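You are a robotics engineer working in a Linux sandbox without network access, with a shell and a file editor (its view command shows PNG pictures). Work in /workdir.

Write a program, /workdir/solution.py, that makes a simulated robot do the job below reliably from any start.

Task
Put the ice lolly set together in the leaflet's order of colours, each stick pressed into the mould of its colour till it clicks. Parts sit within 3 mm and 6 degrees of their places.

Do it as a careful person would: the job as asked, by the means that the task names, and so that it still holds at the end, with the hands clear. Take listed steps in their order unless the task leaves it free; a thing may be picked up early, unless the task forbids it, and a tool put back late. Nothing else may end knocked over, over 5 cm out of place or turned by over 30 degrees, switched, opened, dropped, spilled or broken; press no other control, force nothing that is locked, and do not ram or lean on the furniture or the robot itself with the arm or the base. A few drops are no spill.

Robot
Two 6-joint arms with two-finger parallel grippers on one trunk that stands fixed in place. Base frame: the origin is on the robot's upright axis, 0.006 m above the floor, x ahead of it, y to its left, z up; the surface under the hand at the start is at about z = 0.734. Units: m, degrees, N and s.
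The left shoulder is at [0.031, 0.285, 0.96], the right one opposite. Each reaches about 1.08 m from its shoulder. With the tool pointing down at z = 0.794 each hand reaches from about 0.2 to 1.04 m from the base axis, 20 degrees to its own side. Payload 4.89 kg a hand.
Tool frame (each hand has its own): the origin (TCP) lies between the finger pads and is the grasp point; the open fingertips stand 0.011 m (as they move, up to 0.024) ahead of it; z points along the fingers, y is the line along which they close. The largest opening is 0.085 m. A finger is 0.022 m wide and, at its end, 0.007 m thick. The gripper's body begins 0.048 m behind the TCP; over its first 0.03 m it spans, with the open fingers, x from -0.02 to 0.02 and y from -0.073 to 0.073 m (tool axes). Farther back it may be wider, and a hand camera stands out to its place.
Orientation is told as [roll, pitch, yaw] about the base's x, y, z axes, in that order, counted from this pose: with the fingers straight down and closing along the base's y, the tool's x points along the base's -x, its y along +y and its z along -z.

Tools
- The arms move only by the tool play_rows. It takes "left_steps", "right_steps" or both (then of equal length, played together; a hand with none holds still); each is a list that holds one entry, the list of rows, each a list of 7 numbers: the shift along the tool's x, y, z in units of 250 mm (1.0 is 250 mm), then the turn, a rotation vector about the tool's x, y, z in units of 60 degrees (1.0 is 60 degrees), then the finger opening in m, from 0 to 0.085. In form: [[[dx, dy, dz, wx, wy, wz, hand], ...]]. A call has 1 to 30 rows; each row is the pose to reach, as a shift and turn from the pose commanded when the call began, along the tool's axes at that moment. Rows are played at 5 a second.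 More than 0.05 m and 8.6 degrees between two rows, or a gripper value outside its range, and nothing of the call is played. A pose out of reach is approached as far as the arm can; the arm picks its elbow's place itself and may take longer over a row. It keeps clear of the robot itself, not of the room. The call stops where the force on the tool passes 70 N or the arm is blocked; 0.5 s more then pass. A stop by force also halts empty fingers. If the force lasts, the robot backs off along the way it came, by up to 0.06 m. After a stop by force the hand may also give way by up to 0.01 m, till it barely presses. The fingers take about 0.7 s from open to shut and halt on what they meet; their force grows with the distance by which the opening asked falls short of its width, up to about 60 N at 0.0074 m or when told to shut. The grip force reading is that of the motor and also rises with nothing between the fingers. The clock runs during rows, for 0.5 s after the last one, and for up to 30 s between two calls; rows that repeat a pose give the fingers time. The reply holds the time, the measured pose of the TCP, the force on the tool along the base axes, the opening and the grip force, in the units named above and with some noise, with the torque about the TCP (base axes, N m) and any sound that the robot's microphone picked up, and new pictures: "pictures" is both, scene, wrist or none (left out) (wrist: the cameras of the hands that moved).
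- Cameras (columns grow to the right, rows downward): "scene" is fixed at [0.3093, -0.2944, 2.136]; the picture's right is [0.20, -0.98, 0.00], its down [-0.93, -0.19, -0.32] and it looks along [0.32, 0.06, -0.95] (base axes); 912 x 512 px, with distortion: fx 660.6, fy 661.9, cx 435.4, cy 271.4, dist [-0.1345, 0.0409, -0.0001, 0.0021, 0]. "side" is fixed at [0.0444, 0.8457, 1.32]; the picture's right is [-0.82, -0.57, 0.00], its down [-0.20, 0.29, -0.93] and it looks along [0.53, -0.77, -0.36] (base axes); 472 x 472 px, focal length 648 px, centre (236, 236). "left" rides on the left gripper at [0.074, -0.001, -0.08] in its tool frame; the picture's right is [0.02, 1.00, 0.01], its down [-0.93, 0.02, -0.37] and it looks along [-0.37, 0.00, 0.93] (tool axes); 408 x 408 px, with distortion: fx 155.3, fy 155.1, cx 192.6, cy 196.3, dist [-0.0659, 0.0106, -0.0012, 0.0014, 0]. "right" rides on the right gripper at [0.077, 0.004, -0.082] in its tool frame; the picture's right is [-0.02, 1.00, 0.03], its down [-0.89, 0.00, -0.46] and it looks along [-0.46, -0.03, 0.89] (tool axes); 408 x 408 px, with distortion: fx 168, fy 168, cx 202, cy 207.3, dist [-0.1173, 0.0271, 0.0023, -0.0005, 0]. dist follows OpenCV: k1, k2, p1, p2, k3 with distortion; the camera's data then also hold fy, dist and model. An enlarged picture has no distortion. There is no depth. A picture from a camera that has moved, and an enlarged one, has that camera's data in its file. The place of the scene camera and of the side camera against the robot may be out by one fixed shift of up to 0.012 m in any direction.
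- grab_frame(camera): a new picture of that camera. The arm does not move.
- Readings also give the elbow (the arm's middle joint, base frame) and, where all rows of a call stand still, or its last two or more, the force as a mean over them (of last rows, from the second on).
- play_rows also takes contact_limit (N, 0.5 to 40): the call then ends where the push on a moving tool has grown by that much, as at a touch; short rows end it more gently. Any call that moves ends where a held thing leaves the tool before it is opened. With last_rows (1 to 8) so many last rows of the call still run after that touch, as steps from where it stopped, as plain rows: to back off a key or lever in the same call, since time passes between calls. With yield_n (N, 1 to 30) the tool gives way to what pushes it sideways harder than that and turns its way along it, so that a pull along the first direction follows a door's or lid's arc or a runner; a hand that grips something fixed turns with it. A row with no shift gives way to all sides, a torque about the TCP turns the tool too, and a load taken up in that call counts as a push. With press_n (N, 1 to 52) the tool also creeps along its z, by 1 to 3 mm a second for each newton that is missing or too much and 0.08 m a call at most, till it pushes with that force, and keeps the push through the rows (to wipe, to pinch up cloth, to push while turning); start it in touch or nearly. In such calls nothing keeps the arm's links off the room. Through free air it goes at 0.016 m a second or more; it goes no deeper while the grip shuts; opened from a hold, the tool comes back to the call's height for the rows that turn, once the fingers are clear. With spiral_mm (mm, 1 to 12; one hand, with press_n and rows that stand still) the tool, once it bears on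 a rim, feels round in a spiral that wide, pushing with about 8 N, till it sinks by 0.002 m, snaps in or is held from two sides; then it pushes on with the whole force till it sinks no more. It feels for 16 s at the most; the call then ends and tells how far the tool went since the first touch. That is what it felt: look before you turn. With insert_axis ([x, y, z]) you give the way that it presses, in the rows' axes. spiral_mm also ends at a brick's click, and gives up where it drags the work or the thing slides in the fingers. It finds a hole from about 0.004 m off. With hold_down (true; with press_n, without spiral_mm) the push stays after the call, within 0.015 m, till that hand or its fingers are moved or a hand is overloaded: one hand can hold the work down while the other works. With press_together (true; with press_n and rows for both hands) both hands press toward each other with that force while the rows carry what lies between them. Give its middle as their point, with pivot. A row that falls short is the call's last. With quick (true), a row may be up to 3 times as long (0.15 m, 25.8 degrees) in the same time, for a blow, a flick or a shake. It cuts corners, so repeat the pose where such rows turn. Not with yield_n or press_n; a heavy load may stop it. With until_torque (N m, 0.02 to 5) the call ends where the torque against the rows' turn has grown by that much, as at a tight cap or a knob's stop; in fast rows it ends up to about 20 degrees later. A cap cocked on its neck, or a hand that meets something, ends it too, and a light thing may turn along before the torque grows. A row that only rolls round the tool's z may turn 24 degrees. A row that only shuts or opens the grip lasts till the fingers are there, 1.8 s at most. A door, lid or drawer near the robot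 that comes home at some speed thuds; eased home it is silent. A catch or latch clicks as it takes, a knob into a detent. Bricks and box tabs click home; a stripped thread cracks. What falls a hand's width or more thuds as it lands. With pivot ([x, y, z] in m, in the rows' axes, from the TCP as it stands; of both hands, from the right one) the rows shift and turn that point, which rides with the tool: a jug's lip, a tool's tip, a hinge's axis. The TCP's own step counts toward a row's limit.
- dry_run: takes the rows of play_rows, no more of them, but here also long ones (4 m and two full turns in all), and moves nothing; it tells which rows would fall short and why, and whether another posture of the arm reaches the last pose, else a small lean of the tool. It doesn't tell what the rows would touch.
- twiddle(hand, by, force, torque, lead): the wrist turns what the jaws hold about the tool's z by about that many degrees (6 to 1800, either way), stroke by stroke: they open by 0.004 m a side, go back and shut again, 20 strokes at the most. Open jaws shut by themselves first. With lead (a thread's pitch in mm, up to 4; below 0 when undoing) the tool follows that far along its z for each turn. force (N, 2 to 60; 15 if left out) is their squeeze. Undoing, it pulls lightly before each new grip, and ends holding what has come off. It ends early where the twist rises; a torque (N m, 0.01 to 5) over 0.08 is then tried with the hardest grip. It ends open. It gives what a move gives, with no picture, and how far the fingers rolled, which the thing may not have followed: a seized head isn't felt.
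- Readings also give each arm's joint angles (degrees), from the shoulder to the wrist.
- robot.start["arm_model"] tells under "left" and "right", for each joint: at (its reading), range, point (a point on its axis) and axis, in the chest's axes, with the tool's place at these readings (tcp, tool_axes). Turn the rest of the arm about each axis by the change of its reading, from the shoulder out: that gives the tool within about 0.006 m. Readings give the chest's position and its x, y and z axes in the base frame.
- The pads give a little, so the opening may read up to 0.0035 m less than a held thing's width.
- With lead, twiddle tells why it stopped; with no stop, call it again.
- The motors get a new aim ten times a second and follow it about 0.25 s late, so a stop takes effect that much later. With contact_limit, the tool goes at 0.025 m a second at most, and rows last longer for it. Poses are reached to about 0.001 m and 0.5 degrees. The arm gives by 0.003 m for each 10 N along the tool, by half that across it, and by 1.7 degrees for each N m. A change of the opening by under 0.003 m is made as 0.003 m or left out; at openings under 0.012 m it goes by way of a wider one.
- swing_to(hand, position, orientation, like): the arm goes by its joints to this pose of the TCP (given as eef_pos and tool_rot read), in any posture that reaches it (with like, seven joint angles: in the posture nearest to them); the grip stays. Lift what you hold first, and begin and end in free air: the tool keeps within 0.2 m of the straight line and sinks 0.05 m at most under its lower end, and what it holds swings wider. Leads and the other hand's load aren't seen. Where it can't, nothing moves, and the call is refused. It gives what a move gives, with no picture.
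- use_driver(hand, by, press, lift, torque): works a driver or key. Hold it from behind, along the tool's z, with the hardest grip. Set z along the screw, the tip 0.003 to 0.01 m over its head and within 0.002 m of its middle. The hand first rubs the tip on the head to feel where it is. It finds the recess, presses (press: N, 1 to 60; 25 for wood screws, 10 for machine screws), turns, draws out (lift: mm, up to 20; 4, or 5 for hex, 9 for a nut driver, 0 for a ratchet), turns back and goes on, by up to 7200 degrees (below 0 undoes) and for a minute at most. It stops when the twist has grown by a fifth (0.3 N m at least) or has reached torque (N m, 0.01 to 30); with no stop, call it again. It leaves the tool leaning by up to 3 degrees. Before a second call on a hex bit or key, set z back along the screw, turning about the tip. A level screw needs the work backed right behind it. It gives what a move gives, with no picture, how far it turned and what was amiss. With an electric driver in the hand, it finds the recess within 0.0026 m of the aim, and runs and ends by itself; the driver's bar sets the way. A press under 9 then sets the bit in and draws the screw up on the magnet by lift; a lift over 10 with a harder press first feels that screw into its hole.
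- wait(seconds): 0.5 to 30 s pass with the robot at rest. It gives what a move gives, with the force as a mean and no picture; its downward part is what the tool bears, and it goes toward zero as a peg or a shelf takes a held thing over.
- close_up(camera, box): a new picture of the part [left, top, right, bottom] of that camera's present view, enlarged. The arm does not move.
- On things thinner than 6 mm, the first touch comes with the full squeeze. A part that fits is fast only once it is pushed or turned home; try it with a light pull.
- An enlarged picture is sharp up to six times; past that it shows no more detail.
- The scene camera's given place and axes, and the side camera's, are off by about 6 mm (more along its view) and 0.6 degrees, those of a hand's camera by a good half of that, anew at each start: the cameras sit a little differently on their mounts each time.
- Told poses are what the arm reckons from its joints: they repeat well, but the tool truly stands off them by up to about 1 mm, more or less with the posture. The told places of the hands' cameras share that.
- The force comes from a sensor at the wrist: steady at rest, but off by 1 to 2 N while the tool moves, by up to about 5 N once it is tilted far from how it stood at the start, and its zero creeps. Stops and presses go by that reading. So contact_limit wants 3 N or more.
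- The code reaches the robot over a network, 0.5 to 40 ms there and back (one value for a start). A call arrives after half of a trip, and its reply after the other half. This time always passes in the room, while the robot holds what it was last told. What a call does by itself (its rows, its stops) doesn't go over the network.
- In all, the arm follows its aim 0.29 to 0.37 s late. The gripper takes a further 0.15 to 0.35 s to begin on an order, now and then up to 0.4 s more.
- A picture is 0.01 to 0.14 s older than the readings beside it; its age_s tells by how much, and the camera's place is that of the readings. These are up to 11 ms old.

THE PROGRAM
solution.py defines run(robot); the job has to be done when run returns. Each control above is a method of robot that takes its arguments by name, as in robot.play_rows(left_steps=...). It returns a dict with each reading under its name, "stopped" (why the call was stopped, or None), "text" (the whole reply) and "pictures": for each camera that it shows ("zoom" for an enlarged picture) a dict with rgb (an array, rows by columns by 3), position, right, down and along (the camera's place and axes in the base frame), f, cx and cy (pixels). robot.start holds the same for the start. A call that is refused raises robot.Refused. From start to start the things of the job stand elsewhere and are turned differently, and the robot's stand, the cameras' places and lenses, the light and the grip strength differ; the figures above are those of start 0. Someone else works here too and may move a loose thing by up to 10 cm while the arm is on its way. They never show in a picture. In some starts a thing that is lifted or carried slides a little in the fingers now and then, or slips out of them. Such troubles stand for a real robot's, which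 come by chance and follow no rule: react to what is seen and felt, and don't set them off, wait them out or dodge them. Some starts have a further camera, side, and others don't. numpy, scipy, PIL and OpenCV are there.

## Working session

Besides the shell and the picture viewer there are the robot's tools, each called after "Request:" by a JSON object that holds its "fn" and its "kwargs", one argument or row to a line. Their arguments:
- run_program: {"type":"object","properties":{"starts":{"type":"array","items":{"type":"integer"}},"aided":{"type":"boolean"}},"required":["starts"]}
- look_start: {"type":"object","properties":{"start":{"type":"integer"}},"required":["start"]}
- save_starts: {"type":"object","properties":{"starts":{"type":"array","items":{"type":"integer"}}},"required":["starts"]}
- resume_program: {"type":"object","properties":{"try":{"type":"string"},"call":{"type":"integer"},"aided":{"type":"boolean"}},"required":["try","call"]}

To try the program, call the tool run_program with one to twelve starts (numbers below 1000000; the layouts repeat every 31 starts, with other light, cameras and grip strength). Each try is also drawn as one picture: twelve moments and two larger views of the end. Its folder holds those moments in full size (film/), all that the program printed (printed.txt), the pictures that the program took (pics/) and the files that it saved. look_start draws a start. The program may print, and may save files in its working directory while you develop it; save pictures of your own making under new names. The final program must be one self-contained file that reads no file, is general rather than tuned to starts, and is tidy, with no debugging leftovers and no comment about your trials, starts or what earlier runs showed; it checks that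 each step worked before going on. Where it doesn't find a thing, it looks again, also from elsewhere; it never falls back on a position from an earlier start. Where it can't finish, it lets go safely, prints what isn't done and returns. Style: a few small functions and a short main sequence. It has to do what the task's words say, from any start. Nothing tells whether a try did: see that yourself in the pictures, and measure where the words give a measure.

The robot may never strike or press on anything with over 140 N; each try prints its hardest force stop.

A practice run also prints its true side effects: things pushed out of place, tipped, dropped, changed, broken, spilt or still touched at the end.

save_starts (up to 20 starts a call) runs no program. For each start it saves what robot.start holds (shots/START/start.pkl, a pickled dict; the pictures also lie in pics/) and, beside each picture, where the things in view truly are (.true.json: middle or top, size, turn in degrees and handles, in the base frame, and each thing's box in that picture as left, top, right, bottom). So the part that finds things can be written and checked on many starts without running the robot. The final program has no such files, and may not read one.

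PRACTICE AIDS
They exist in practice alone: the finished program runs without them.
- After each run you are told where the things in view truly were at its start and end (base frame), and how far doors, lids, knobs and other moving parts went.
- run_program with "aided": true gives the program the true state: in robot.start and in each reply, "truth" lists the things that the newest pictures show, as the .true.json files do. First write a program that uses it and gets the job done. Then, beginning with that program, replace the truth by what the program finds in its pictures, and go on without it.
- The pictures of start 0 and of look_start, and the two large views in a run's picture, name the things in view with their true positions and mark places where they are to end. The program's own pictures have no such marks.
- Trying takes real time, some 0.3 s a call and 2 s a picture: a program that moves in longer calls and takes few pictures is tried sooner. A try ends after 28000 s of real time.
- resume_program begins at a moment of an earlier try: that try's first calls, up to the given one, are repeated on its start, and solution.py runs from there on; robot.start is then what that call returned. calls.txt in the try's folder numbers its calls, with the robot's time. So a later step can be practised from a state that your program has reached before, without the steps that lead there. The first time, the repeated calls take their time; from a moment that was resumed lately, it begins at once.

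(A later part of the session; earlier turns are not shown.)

Request:
{"fn": "run_program", "kwargs": {
  "starts": [44,46,47,48,49,50,51,52,53,54,55,56],
  "aided": true
}}

```text
start 44: the program ran to its end; ended at 581 s after 352 calls; force stops 0; side effects: none; picture: runs/026_start44/film.png
truly, at the start (base frame, m): lolly stand middle [0.742, -0.039, 0.783], turned -77.0 degrees; lolly rack middle [0.81, 0.336, 0.762], turned -171.0 degrees; lolly mould middle [0.929, 0.099, 0.781], turned -171.0 degrees; lolly mould middle [0.816, 0.254, 0.787], turned 94.0 degrees; lolly mould middle [0.586, 0.224, 0.749], turned -161.0 degrees; lolly mould middle [0.822, 0.179, 0.787], turned 94.0 degrees; lolly mould middle [0.844, 0.057, 0.781], turned -20.0 degrees; lolly mould middle [0.739, 0.172, 0.787], turned 94.0 degrees; lolly stick middle [0.694, -0.31, 0.751], turned 30.0 degrees; lolly stick middle [0.662, -0.208, 0.753], turned 126.0 degrees; lolly stick middle [0.87, -0.039, 0.753], turned -139.0 degrees; lolly stick middle [0.976, -0.113, 0.753], turned 150.0 degrees; lolly stick middle [0.869, -0.334, 0.791], turned -87.0 degrees; lolly stick middle [0.869, -0.258, 0.791], turned -90.0 degrees; stick board middle [0.864, -0.296, 0.761], turned -90.0 degrees; mould board middle [0.811, 0.259, 0.761], turned -86.0 degrees
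truly, at the end (base frame, m): lolly stand middle [0.742, -0.039, 0.783], turned -77.0 degrees; lolly rack middle [0.743, -0.038, 0.816], turned 103.0 degrees; lolly mould middle [0.72, 0.058, 0.8], turned -77.0 degrees; lolly mould middle [0.729, 0.02, 0.8], turned 103.0 degrees; lolly mould middle [0.738, -0.019, 0.8], turned -77.0 degrees; lolly mould middle [0.747, -0.058, 0.8], turned 103.0 degrees; lolly mould middle [0.756, -0.096, 0.8], turned -77.0 degrees; lolly mould middle [0.765, -0.136, 0.8], turned -77.0 degrees; lolly stick middle [0.721, 0.059, 0.837], turned -77.0 degrees; lolly stick middle [0.73, 0.02, 0.837], turned 103.0 degrees; lolly stick middle [0.738, -0.019, 0.837], turned -77.0 degrees; lolly stick middle [0.747, -0.058, 0.837], turned -77.0 degrees; lolly stick middle [0.757, -0.096, 0.837], turned -77.0 degrees; lolly stick middle [0.765, -0.136, 0.837], turned -77.0 degrees
The set is put together.

start 46: the program ran to its end; ended at 640 s after 353 calls; force stops 0; side effects: none; picture: runs/026_start46/film.png
truly, at the start (base frame, m): lolly stand middle [0.734, -0.034, 0.777], turned -7.0 degrees; lolly rack middle [0.847, 0.315, 0.757], turned 180.0 degrees; lolly mould middle [0.776, 0.082, 0.775], turned -60.0 degrees; lolly mould middle [0.951, -0.003, 0.775], turned -172.0 degrees; lolly mould middle [0.858, 0.222, 0.78], turned -94.0 degrees; lolly mould middle [0.696, 0.222, 0.775], turned -131.0 degrees; lolly mould middle [0.782, 0.227, 0.78], turned -94.0 degrees; lolly mould middle [1.047, 0.216, 0.775], turned 61.0 degrees; lolly stick middle [0.823, -0.205, 0.749], turned 1.0 degrees; lolly stick middle [0.689, -0.335, 0.755], turned 73.0 degrees; lolly stick middle [0.998, -0.403, 0.749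], turned 105.0 degrees; lolly stick middle [0.915, -0.209, 0.749], turned -51.0 degrees; lolly stick middle [0.827, -0.309, 0.784], turned 92.0 degrees; lolly stick middle [0.83, -0.378, 0.784], turned 92.0 degrees; stick board middle [0.824, -0.344, 0.757], turned -88.0 degrees; yellow t-shirt middle [0.79, -0.565, 0.768], its own corners (two of the hem, then the upper outer ends) [[0.709, -0.571, 0.736], [0.783, -0.556, 0.736], [0.833, -0.666, 0.736], [0.736, -0.494, 0.736]], the middle of its top edge [0.881, -0.592, 0.736], 20% lying open
truly, at the end (base frame, m): lolly stand middle [0.734, -0.033, 0.777], turned -7.0 degrees; lolly rack middle [0.734, -0.033, 0.807], turned 173.0 degrees; lolly mould middle [0.645, -0.021, 0.792], turned -7.0 degrees; lolly mould middle [0.681, -0.025, 0.792], turned 173.0 degrees; lolly mould middle [0.717, -0.03, 0.792], turned -7.0 degrees; lolly mould middle [0.753, -0.035, 0.792], turned 172.0 degrees; lolly mould middle [0.789, -0.039, 0.792], turned 173.0 degrees; lolly mould middle [0.825, -0.044, 0.792], turned -7.0 degrees; lolly stick middle [0.645, -0.021, 0.826], turned 173.0 degrees; lolly stick middle [0.681, -0.026, 0.826], turned -7.0 degrees; lolly stick middle [0.717, -0.03, 0.826], turned -7.0 degrees; lolly stick middle [0.753, -0.035, 0.826], turned 172.0 degrees; lolly stick middle [0.789, -0.039, 0.826], turned 173.0 degrees; lolly stick middle [0.825, -0.044, 0.826], turned 173.0 degrees
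The set is put together.

start 47: the program ran to its end; ended at 613 s after 344 calls; force stops 0; side effects: none; picture: runs/026_start47/film.png
truly, at the start (base frame, m): lolly stand middle [0.721, -0.021, 0.78], turned -24.0 degrees; lolly rack middle [0.861, 0.337, 0.76], turned -168.0 degrees; lolly mould middle [1.095, 0.27, 0.778], turned -94.0 degrees; lolly mould middle [0.858, 0.258, 0.784], turned 94.0 degrees; lolly mould middle [0.729, 0.198, 0.784], turned -175.0 degrees; lolly mould middle [0.986, 0.077, 0.778], turned -100.0 degrees; lolly mould middle [0.677, 0.202, 0.778], turned 160.0 degrees; lolly mould middle [0.782, 0.179, 0.784], turned 94.0 degrees; lolly stick middle [0.72, -0.206, 0.755], turned 97.0 degrees; lolly stick middle [0.877, -0.258, 0.788], turned -95.0 degrees; lolly stick middle [0.798, -0.382, 0.755], turned -31.0 degrees; lolly stick middle [0.871, -0.331, 0.788], turned -92.0 degrees; lolly stick middle [0.71, -0.3, 0.755], turned 110.0 degrees; lolly stick middle [0.97, -0.151, 0.751], turned 129.0 degrees; mould board middle [0.852, 0.262, 0.759], turned -86.0 degrees; stick board middle [0.869, -0.294, 0.759], turned -94.0 degrees
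truly, at the end (base frame, m): lolly stand middle [0.722, -0.021, 0.78], turned -24.0 degrees; lolly rack middle [0.722, -0.021, 0.813], turned 156.0 degrees; lolly mould middle [0.634, 0.019, 0.796], turned -24.0 degrees; lolly mould middle [0.67, 0.002, 0.796], turned -24.0 degrees; lolly mould middle [0.705, -0.013, 0.796], turned 156.0 degrees; lolly mould middle [0.74, -0.029, 0.796], turned 156.0 degrees; lolly mould middle [0.775, -0.045, 0.796], turned 155.0 degrees; lolly mould middle [0.81, -0.06, 0.796], turned 156.0 degrees; lolly stick middle [0.634, 0.019, 0.832], turned -24.0 degrees; lolly stick middle [0.67, 0.003, 0.832], turned -25.0 degrees; lolly stick middle [0.705, -0.013, 0.833], turned -24.0 degrees; lolly stick middle [0.74, -0.029, 0.833], turned -24.0 degrees; lolly stick middle [0.775, -0.045, 0.832], turned -24.0 degrees; lolly stick middle [0.81, -0.06, 0.833], turned -24.0 degrees
The set is put together.

start 48: the program ran to its end; ended at 133 s after 248 calls; force stops 0; side effects: none; picture: runs/026_start48/film.png
truly, at the start (base frame, m): lolly stand middle [0.764, 0.159, 0.793], turned -98.0 degrees; lolly rack middle [0.803, 0.537, 0.773], turned 6.0 degrees; lolly mould middle [0.817, 0.447, 0.797], turned -84.0 degrees; lolly mould middle [0.872, 0.286, 0.791], turned 89.0 degrees; lolly mould middle [0.635, 0.32, 0.762], turned 3.0 degrees; lolly mould middle [0.951, 0.232, 0.791], turned 53.0 degrees; lolly mould middle [0.648, 0.214, 0.791], turned 59.0 degrees; lolly mould middle [0.746, 0.369, 0.797], turned -84.0 degrees; lolly stick middle [0.877, 0.187, 0.765], turned 76.0 degrees; lolly stick middle [0.873, -0.162, 0.801], turned 90.0 degrees; lolly stick middle [0.902, 0.039, 0.765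], turned 144.0 degrees; lolly stick middle [0.73, -0.164, 0.771], turned 70.0 degrees; lolly stick middle [0.757, -0.035, 0.765], turned 69.0 degrees; lolly stick middle [0.872, -0.091, 0.801], turned 90.0 degrees; mould board middle [0.811, 0.452, 0.773], turned -84.0 degrees; stick board middle [0.868, -0.126, 0.773], turned -90.0 degrees
truly, at the end (base frame, m): lolly stand middle [0.764, 0.159, 0.793], turned -98.0 degrees; lolly rack middle [0.803, 0.537, 0.773], turned 6.0 degrees; lolly mould middle [0.817, 0.447, 0.797], turned -84.0 degrees; lolly mould middle [0.872, 0.286, 0.791], turned 89.0 degrees; lolly mould middle [0.635, 0.32, 0.762], turned 3.0 degrees; lolly mould middle [0.951, 0.232, 0.791], turned 53.0 degrees; lolly mould middle [0.648, 0.214, 0.791], turned 59.0 degrees; lolly mould middle [0.746, 0.369, 0.797], turned -84.0 degrees; lolly stick middle [0.877, 0.187, 0.765], turned 76.0 degrees; lolly stick middle [0.873, -0.162, 0.801], turned 90.0 degrees; lolly stick middle [0.902, 0.039, 0.765], turned 144.0 degrees; lolly stick middle [0.73, -0.164, 0.771], turned 70.0 degrees; lolly stick middle [0.757, -0.035, 0.765], turned 69.0 degrees; lolly stick middle [0.872, -0.091, 0.801], turned 90.0 degrees
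Not done: rack, red mould, orange mould, yellow mould, green mould, blue mould, purple mould, red stick, orange stick, yellow stick, green stick, blue stick, purple stick

start 49: the program ran to its end; ended at 632 s after 368 calls; force stops 0; side effects: none; picture: runs/026_start49/film.png
truly, at the start (base frame, m): lolly stand middle [0.702, 0.098, 0.776], turned -36.0 degrees; lolly rack middle [0.813, 0.487, 0.757], turned 1.0 degrees; lolly mould middle [0.911, 0.249, 0.774], turned 175.0 degrees; lolly mould middle [0.908, 0.075, 0.774], turned -25.0 degrees; lolly mould middle [0.748, 0.41, 0.779], turned 89.0 degrees; lolly mould middle [0.822, 0.409, 0.779], turned 88.0 degrees; lolly mould middle [1.002, 0.383, 0.774], turned 146.0 degrees; lolly mould middle [0.67, 0.372, 0.774], turned 20.0 degrees; lolly stick middle [0.735, -0.055, 0.749], turned -15.0 degrees; lolly stick middle [0.644, -0.082, 0.749], turned 106.0 degrees; lolly stick middle [0.941, -0.03, 0.749], turned -50.0 degrees; lolly stick middle [0.839, -0.178, 0.783], turned -91.0 degrees; lolly stick middle [0.836, -0.111, 0.783], turned 93.0 degrees; lolly stick middle [0.841, -0.255, 0.749], turned -168.0 degrees; mould board middle [0.818, 0.413, 0.756], turned -91.0 degrees; stick board middle [0.833, -0.144, 0.756], turned -87.0 degrees
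truly, at the end (base frame, m): lolly stand middle [0.702, 0.098, 0.776], turned -36.0 degrees; lolly rack middle [0.702, 0.097, 0.806], turned -36.0 degrees; lolly mould middle [0.631, 0.149, 0.791], turned 144.0 degrees; lolly mould middle [0.659, 0.129, 0.791], turned -36.0 degrees; lolly mould middle [0.688, 0.108, 0.791], turned 144.0 degrees; lolly mould middle [0.717, 0.087, 0.791], turned 144.0 degrees; lolly mould middle [0.745, 0.066, 0.791], turned 144.0 degrees; lolly mould middle [0.774, 0.045, 0.791], turned -36.0 degrees; lolly stick middle [0.631, 0.15, 0.824], turned 144.0 degrees; lolly stick middle [0.66, 0.129, 0.824], turned -36.0 degrees; lolly stick middle [0.688, 0.108, 0.825], turned 144.0 degrees; lolly stick middle [0.717, 0.088, 0.824], turned -36.0 degrees; lolly stick middle [0.746, 0.067, 0.824], turned 144.0 degrees; lolly stick middle [0.774, 0.046, 0.824], turned -37.0 degrees
The set is put together.

start 50: the program ran to its end; ended at 624 s after 378 calls; force stops 0; side effects: none; picture: runs/026_start50/film.png
truly, at the start (base frame, m): lolly stand middle [0.79, 0.162, 0.789], turned -84.0 degrees; lolly rack middle [0.828, 0.541, 0.768], turned -174.0 degrees; lolly mould middle [0.599, 0.482, 0.756], turned -20.0 degrees; lolly mould middle [0.945, 0.254, 0.787], turned 161.0 degrees; lolly mould middle [0.708, 0.337, 0.793], turned -18.0 degrees; lolly mould middle [0.76, 0.436, 0.793], turned 97.0 degrees; lolly mould middle [0.982, 0.469, 0.793], turned 12.0 degrees; lolly mould middle [0.844, 0.445, 0.793], turned 96.0 degrees; lolly stick middle [0.817, -0.2, 0.763], turned -48.0 degrees; lolly stick middle [0.917, 0.033, 0.759], turned -55.0 degrees; lolly stick middle [0.916, -0.194, 0.763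], turned -35.0 degrees; lolly stick middle [0.746, -0.123, 0.765], turned -138.0 degrees; lolly stick middle [0.903, -0.137, 0.797], turned -84.0 degrees; lolly stick middle [0.895, -0.062, 0.797], turned -84.0 degrees; mould board middle [0.838, 0.45, 0.767], turned -84.0 degrees
truly, at the end (base frame, m): lolly stand middle [0.789, 0.162, 0.789], turned -84.0 degrees; lolly rack middle [0.789, 0.162, 0.823], turned 96.0 degrees; lolly mould middle [0.778, 0.261, 0.806], turned 96.0 degrees; lolly mould middle [0.783, 0.222, 0.806], turned 96.0 degrees; lolly mould middle [0.786, 0.182, 0.806], turned -84.0 degrees; lolly mould middle [0.791, 0.142, 0.806], turned 96.0 degrees; lolly mould middle [0.795, 0.102, 0.806], turned 96.0 degrees; lolly mould middle [0.8, 0.063, 0.806], turned 96.0 degrees; lolly stick middle [0.778, 0.261, 0.843], turned -84.0 degrees; lolly stick middle [0.783, 0.222, 0.844], turned -82.0 degrees; lolly stick middle [0.787, 0.182, 0.843], turned -84.0 degrees; lolly stick middle [0.791, 0.142, 0.843], turned -83.0 degrees; lolly stick middle [0.796, 0.103, 0.844], turned -84.0 degrees; lolly stick middle [0.801, 0.063, 0.843], turned -84.0 degrees
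The set is put together.

start 51: the program ran to its end; ended at 621 s after 348 calls; force stops 0; side effects: none; picture: runs/026_start51/film.png
truly, at the start (base frame, m): lolly stand middle [0.773, 0.117, 0.784], turned -88.0 degrees; lolly rack middle [0.857, 0.485, 0.763], turned -173.0 degrees; lolly mould middle [1.056, 0.383, 0.751], turned 170.0 degrees; lolly mould middle [0.665, 0.185, 0.782], turned -14.0 degrees; lolly mould middle [0.627, 0.402, 0.761], turned -124.0 degrees; lolly mould middle [0.702, 0.399, 0.789], turned 11.0 degrees; lolly mould middle [0.905, 0.201, 0.782], turned 66.0 degrees; lolly mould middle [0.851, 0.394, 0.789], turned -89.0 degrees; lolly stick middle [0.768, -0.063, 0.759], turned 54.0 degrees; lolly stick middle [0.708, -0.138, 0.761], turned 58.0 degrees; lolly stick middle [0.861, 0.011, 0.754], turned 107.0 degrees; lolly stick middle [0.865, -0.113, 0.792], turned -88.0 degrees; lolly stick middle [0.867, -0.189, 0.792], turned -83.0 degrees; lolly stick middle [0.953, 0.065, 0.754], turned 107.0 degrees; mould board middle [0.845, 0.399, 0.762], turned -88.0 degrees; stick board middle [0.861, -0.151, 0.762], turned -88.0 degrees
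truly, at the end (base frame, m): lolly stand middle [0.773, 0.117, 0.784], turned -88.0 degrees; lolly rack middle [0.774, 0.117, 0.818], turned -88.0 degrees; lolly mould middle [0.777, 0.017, 0.801], turned 91.0 degrees; lolly mould middle [0.776, 0.057, 0.801], turned -88.0 degrees; lolly mould middle [0.775, 0.097, 0.801], turned -89.0 degrees; lolly mould middle [0.773, 0.137, 0.801], turned 92.0 degrees; lolly mould middle [0.772, 0.177, 0.801], turned 91.0 degrees; lolly mould middle [0.77, 0.217, 0.801], turned -88.0 degrees; lolly stick middle [0.777, 0.017, 0.839], turned 91.0 degrees; lolly stick middle [0.776, 0.057, 0.839], turned -88.0 degrees; lolly stick middle [0.774, 0.097, 0.839], turned -89.0 degrees; lolly stick middle [0.773, 0.137, 0.839], turned -88.0 degrees; lolly stick middle [0.772, 0.177, 0.839], turned -89.0 degrees; lolly stick middle [0.77, 0.217, 0.839], turned 91.0 degrees
The set is put together.

start 52: the program ran to its end; ended at 570 s after 320 calls; force stops 0; side effects: none; picture: runs/026_start52/film.png
truly, at the start (base frame, m): lolly stand middle [0.704, 0.036, 0.787], turned 118.0 degrees; lolly rack middle [0.841, 0.422, 0.766], turned 179.0 degrees; lolly mould middle [0.884, 0.06, 0.785], turned -105.0 degrees; lolly mould middle [0.889, 0.002, 0.785], turned -75.0 degrees; lolly mould middle [0.687, 0.3, 0.791], turned -117.0 degrees; lolly mould middle [0.752, 0.25, 0.791], turned 88.0 degrees; lolly mould middle [0.917, 0.127, 0.754], turned -69.0 degrees; lolly mould middle [0.838, 0.323, 0.791], turned 88.0 degrees; lolly stick middle [0.674, -0.234, 0.762], turned -155.0 degrees; lolly stick middle [0.836, -0.188, 0.795], turned -91.0 degrees; lolly stick middle [0.881, -0.111, 0.757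], turned 125.0 degrees; lolly stick middle [0.713, -0.31, 0.76], turned -88.0 degrees; lolly stick middle [0.752, -0.186, 0.795], turned -91.0 degrees; lolly stick middle [0.834, -0.264, 0.795], turned -91.0 degrees; yellow t-shirt middle [0.79, -0.465, 0.774], its own corners (two of the hem, then the upper outer ends) [[0.709, -0.47, 0.743], [0.783, -0.455, 0.742], [0.833, -0.565, 0.742], [0.735, -0.393, 0.742]], the middle of its top edge [0.881, -0.49, 0.743], 20% lying open; stick board middle [0.83, -0.226, 0.765], turned -91.0 degrees
truly, at the end (base frame, m): lolly stand middle [0.704, 0.036, 0.787], turned 117.0 degrees; lolly rack middle [0.704, 0.037, 0.821], turned 117.0 degrees; lolly mould middle [0.658, 0.125, 0.804], turned -62.0 degrees; lolly mould middle [0.676, 0.089, 0.804], turned -63.0 degrees; lolly mould middle [0.695, 0.054, 0.804], turned -62.0 degrees; lolly mould middle [0.713, 0.019, 0.804], turned 118.0 degrees; lolly mould middle [0.731, -0.017, 0.804], turned -63.0 degrees; lolly mould middle [0.75, -0.052, 0.804], turned 117.0 degrees; lolly stick middle [0.659, 0.126, 0.841], turned 118.0 degrees; lolly stick middle [0.676, 0.089, 0.841], turned -63.0 degrees; lolly stick middle [0.695, 0.054, 0.842], turned -63.0 degrees; lolly stick middle [0.713, 0.019, 0.841], turned -63.0 degrees; lolly stick middle [0.731, -0.017, 0.841], turned -63.0 degrees; lolly stick middle [0.75, -0.052, 0.842], turned -63.0 degrees
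The set is put together.

start 53: the program ran to its end; ended at 126 s after 246 calls; force stops 0; side effects: none; picture: runs/026_start53/film.png
truly, at the start (base frame, m): lolly stand middle [0.666, 0.301, 0.792], turned 35.0 degrees; lolly rack middle [0.749, 0.7, 0.773], turned 178.0 degrees; lolly mould middle [0.671, 0.552, 0.796], turned 92.0 degrees; lolly mould middle [0.838, 0.398, 0.79], turned -140.0 degrees; lolly mould middle [0.747, 0.554, 0.796], turned -91.0 degrees; lolly mould middle [0.745, 0.622, 0.796], turned -88.0 degrees; lolly mould middle [1.031, 0.605, 0.79], turned 32.0 degrees; lolly mould middle [0.611, 0.556, 0.796], turned -22.0 degrees; lolly stick middle [0.949, 0.055, 0.764], turned -91.0 degrees; lolly stick middle [0.575, 0.038, 0.767], turned 117.0 degrees; lolly stick middle [0.842, -0.022, 0.764], turned -18.0 degrees; lolly stick middle [0.592, 0.118, 0.764], turned 40.0 degrees; lolly stick middle [0.744, 0.026, 0.799], turned 105.0 degrees; lolly stick middle [0.727, 0.091, 0.799], turned -80.0 degrees; yellow t-shirt middle [0.717, -0.169, 0.783], its own corners (two of the hem, then the upper outer ends) [[0.636, -0.176, 0.751], [0.71, -0.16, 0.751], [0.762, -0.269, 0.751], [0.661, -0.099, 0.751]], the middle of its top edge [0.808, -0.193, 0.751], 20% lying open; stick board middle [0.731, 0.057, 0.772], turned -75.0 degrees
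truly, at the end (base frame, m): lolly stand middle [0.666, 0.301, 0.792], turned 35.0 degrees; lolly rack middle [0.749, 0.7, 0.773], turned 178.0 degrees; lolly mould middle [0.671, 0.552, 0.796], turned 92.0 degrees; lolly mould middle [0.838, 0.398, 0.79], turned -140.0 degrees; lolly mould middle [0.747, 0.554, 0.796], turned -91.0 degrees; lolly mould middle [0.745, 0.622, 0.796], turned -88.0 degrees; lolly mould middle [1.031, 0.605, 0.79], turned 32.0 degrees; lolly mould middle [0.611, 0.556, 0.796], turned -22.0 degrees; lolly stick middle [0.949, 0.055, 0.764], turned -91.0 degrees; lolly stick middle [0.575, 0.038, 0.767], turned 117.0 degrees; lolly stick middle [0.842, -0.022, 0.764], turned -18.0 degrees; lolly stick middle [0.592, 0.118, 0.764], turned 40.0 degrees; lolly stick middle [0.744, 0.026, 0.799], turned 105.0 degrees; lolly stick middle [0.727, 0.091, 0.799], turned -80.0 degrees
Not done: rack, red mould, orange mould, yellow mould, green mould, blue mould, purple mould, red stick, orange stick, yellow stick, green stick, blue stick, purple stick

start 54: the program ran to its end; ended at 564 s after 323 calls; force stops 0; side effects: none; picture: runs/026_start54/film.png
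truly, at the start (base frame, m): lolly stand middle [0.771, 0.03, 0.783], turned -24.0 degrees; lolly rack middle [0.903, 0.391, 0.763], turned 176.0 degrees; lolly mould middle [0.672, 0.276, 0.751], turned 165.0 degrees; lolly mould middle [0.81, 0.157, 0.781], turned 150.0 degrees; lolly mould middle [0.799, 0.327, 0.787], turned 80.0 degrees; lolly mould middle [0.917, 0.138, 0.781], turned 102.0 degrees; lolly mould middle [1.089, 0.285, 0.781], turned 9.0 degrees; lolly mould middle [0.878, 0.313, 0.787], turned 80.0 degrees; lolly stick middle [0.832, -0.128, 0.753], turned -41.0 degrees; lolly stick middle [0.686, -0.2, 0.76], turned 65.0 degrees; lolly stick middle [0.974, -0.275, 0.759], turned 18.0 degrees; lolly stick middle [0.749, -0.204, 0.79], turned 96.0 degrees; lolly stick middle [0.836, -0.267, 0.79], turned 96.0 degrees; lolly stick middle [0.828, -0.196, 0.79], turned 96.0 degrees; mould board middle [0.874, 0.319, 0.762], turned -100.0 degrees
truly, at the end (base frame, m): lolly stand middle [0.771, 0.03, 0.783], turned -24.0 degrees; lolly rack middle [0.772, 0.03, 0.815], turned 156.0 degrees; lolly mould middle [0.859, -0.01, 0.799], turned -24.0 degrees; lolly mould middle [0.824, 0.006, 0.799], turned 156.0 degrees; lolly mould middle [0.79, 0.022, 0.799], turned -24.0 degrees; lolly mould middle [0.755, 0.037, 0.799], turned 156.0 degrees; lolly mould middle [0.72, 0.053, 0.799], turned -24.0 degrees; lolly mould middle [0.686, 0.069, 0.799], turned -24.0 degrees; lolly stick middle [0.859, -0.009, 0.834], turned 156.0 degrees; lolly stick middle [0.824, 0.006, 0.834], turned -24.0 degrees; lolly stick middle [0.789, 0.021, 0.834], turned 156.0 degrees; lolly stick middle [0.755, 0.038, 0.834], turned 156.0 degrees; lolly stick middle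 [0.72, 0.053, 0.834], turned 156.0 degrees; lolly stick middle [0.686, 0.069, 0.835], turned 156.0 degrees
The set is put together.

start 55: the program ran to its end; ended at 599 s after 329 calls; force stops 0; side effects: none; picture: runs/026_start55/film.png
truly, at the start (base frame, m): lolly stand middle [0.78, -0.055, 0.787], turned 38.0 degrees; lolly rack middle [0.826, 0.324, 0.766], turned -178.0 degrees; lolly mould middle [0.919, 0.231, 0.791], turned 92.0 degrees; lolly mould middle [0.695, 0.214, 0.791], turned -168.0 degrees; lolly mould middle [0.754, 0.148, 0.791], turned -86.0 degrees; lolly mould middle [1.057, 0.218, 0.785], turned 139.0 degrees; lolly mould middle [0.838, 0.152, 0.791], turned 92.0 degrees; lolly mould middle [0.835, 0.227, 0.791], turned -88.0 degrees; lolly stick middle [0.726, -0.259, 0.763], turned 95.0 degrees; lolly stick middle [0.854, -0.359, 0.795], turned -102.0 degrees; lolly stick middle [0.714, -0.376, 0.763], turned 76.0 degrees; lolly stick middle [0.851, -0.148, 0.757], turned -103.0 degrees; lolly stick middle [0.868, -0.284, 0.795], turned -101.0 degrees; lolly stick middle [0.924, -0.206, 0.757], turned 174.0 degrees; stick board middle [0.856, -0.321, 0.765], turned -101.0 degrees; yellow t-shirt middle [0.817, -0.547, 0.774], its own corners (two of the hem, then the upper outer ends) [[0.736, -0.557, 0.742], [0.809, -0.538, 0.742], [0.865, -0.645, 0.742], [0.759, -0.478, 0.742]], the middle of its top edge [0.909, -0.568, 0.742], 20% lying open
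truly, at the end (base frame, m): lolly stand middle [0.78, -0.056, 0.787], turned 38.0 degrees; lolly rack middle [0.78, -0.055, 0.82], turned -142.0 degrees; lolly mould middle [0.701, -0.116, 0.804], turned 38.0 degrees; lolly mould middle [0.734, -0.092, 0.804], turned -142.0 degrees; lolly mould middle [0.765, -0.067, 0.804], turned -142.0 degrees; lolly mould middle [0.797, -0.043, 0.804], turned -142.0 degrees; lolly mould middle [0.828, -0.018, 0.804], turned 38.0 degrees; lolly mould middle [0.859, 0.006, 0.804], turned 37.0 degrees; lolly stick middle [0.702, -0.116, 0.841], turned 38.0 degrees; lolly stick middle [0.734, -0.092, 0.841], turned -142.0 degrees; lolly stick middle [0.765, -0.068, 0.841], turned -142.0 degrees; lolly stick middle [0.797, -0.043, 0.841], turned 38.0 degrees; lolly stick middle [0.828, -0.018, 0.841], turned -142.0 degrees; lolly stick middle [0.86, 0.006, 0.841], turned -143.0 degrees
The set is put together.

start 56: the program ran to its end; ended at 765 s after 428 calls; force stops 0; side effects: none; picture: runs/026_start56/film.png
truly, at the start (base frame, m): lolly stand middle [0.742, -0.086, 0.784], turned -95.0 degrees; lolly rack middle [0.844, 0.252, 0.764], turned 178.0 degrees; lolly mould middle [0.844, -0.099, 0.782], turned 84.0 degrees; lolly mould middle [0.839, -0.19, 0.782], turned -92.0 degrees; lolly mould middle [0.762, 0.19, 0.788], turned 84.0 degrees; lolly mould middle [0.623, 0.103, 0.762], turned 120.0 degrees; lolly mould middle [0.84, 0.182, 0.788], turned 84.0 degrees; lolly mould middle [0.901, -0.04, 0.782], turned -155.0 degrees; lolly stick middle [0.643, -0.351, 0.76], turned -148.0 degrees; lolly stick middle [0.722, -0.26, 0.758], turned 15.0 degrees; lolly stick middle [0.709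, -0.452, 0.758], turned -18.0 degrees; lolly stick middle [0.806, -0.476, 0.756], turned -168.0 degrees; lolly stick middle [0.792, -0.319, 0.791], turned 86.0 degrees; lolly stick middle [0.794, -0.39, 0.791], turned 91.0 degrees; stick board middle [0.788, -0.355, 0.763], turned -89.0 degrees; yellow t-shirt middle [0.738, -0.597, 0.774], its own corners (two of the hem, then the upper outer ends) [[0.657, -0.598, 0.742], [0.732, -0.587, 0.742], [0.775, -0.7, 0.742], [0.688, -0.522, 0.742]], the middle of its top edge [0.827, -0.628, 0.742], 20% lying open
truly, at the end (base frame, m): lolly stand middle [0.743, -0.086, 0.784], turned -94.0 degrees; lolly rack middle [0.743, -0.087, 0.815], turned -94.0 degrees; lolly mould middle [0.735, -0.179, 0.8], turned 86.0 degrees; lolly mould middle [0.739, -0.143, 0.8], turned -94.0 degrees; lolly mould middle [0.741, -0.105, 0.8], turned 86.0 degrees; lolly mould middle [0.744, -0.068, 0.8], turned -94.0 degrees; lolly mould middle [0.747, -0.031, 0.8], turned 86.0 degrees; lolly mould middle [0.749, 0.007, 0.8], turned 85.0 degrees; lolly stick middle [0.736, -0.179, 0.835], turned 86.0 degrees; lolly stick middle [0.739, -0.143, 0.835], turned 86.0 degrees; lolly stick middle [0.742, -0.105, 0.835], turned -94.0 degrees; lolly stick middle [0.745, -0.068, 0.835], turned -94.0 degrees; lolly stick middle [0.747, -0.031, 0.835], turned 86.0 degrees; lolly stick middle [0.75, 0.007, 0.835], turned 85.0 degrees
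The set is put together.
```

```bash
cd /workdir && dev/rep
```

```text
== 026_start44
== 026_start46
== 026_start47
== 026_start48
  calibration: the leaflet is not to be seen #62 #123 #186 #247
== 026_start49
  orange stick: the orange stick is not home #274
== 026_start50
  calibration: the cameras disagree about where things stand #42
== 026_start51
== 026_start52
== 026_start53
  calibration: the leaflet is not to be seen #62 #123 #184 #245
== 026_start54
== 026_start55
== 026_start56
  purple mould: the purple mould slipped out of the fingers #161
  green stick: the green stick is not seen in the other hand #251
align 61 [-0.01  0.08  0.39] [0.52 0.71 1.3 ] [0.9 1.  1.  1.1 1.5 1.7 1.7 2.5] [0.8 0.9 1.  1.1 1.9]
026_start44 f32 25:6 25:1* | f32 25:7 25:1* | f33 25:9 25:6 25:6 34:0* | f33 25:22 25:12 25:3 25:1* | f32 25:6 25:6 34:-0* | f32 25:21 25:7 25:0*
026_start49 f29 25:13 25:1* | f29 25:15 25:4 25:1* | f0 4:-0 25:-1* | f41 25:38 34:37 43:36 52:36 FAIL | f28 25:13 25:1* | f27 25:10 25:-0* | f28 25:14 25:0*
026_start52 f32 25:19 25:5 25:1* | f32 25:13 25:-0* | f32 25:15 25:1* | f31 25:13 25:-0* | f0 4:-4 25:-6 34:-6 43:-7* | f30 25:16 25:2 25:-0*
```

```bash
cd /workdir && ls && dev/lg 026 48 0 62; dev/lg 026 53 0 62; wc -l src/*.py
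```

```text
dev
pics
runs
shots
solution.py
src
start0
v
[6 #4] fixture rack True 0.95 d1
[6 #5] fixture mould board True 0.69 d2
[6 #11] fixture leaflet False 0.17 False
[6 #12] fixture stand True 0.67 d3
[6 #13] fixture stick board True 0.7 d4
[12 #21] fixture leaflet False 0.14 False
[15 #29] fixture leaflet False 0.14 False
[19 #37] fixture leaflet False 0 False
[27 #46] fixture leaflet False 0.1 False
[30 #54] fixture leaflet False 0.22 False
[34 #62] fixture leaflet False 0.37 False
[34 #62] !! calibration: the leaflet is not to be seen
[6 #4] fixture rack True 0.86 d1
[6 #5] fixture mould board True 0.78 d2
[6 #11] fixture leaflet False 0.21 False
[6 #12] fixture stand True 0.78 d3
[6 #13] fixture stick board True 0.67 d4
[12 #21] fixture leaflet False 0.15 False
[15 #29] fixture leaflet False 0.14 False
[18 #37] fixture leaflet False 0.21 False
[25 #46] fixture leaflet False 0.21 False
[28 #54] fixture leaflet False 0.16 False
[32 #62] fixture leaflet False 0.56 False
[32 #62] !! calibration: the leaflet is not to be seen
   72 src/10_geometry.py
  187 src/20_shapes.py
  295 src/30_vision.py
  321 src/40_bench.py
  187 src/50_arm.py
  214 src/60_grasps.py
  415 src/70_job.py
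 1691 total
```

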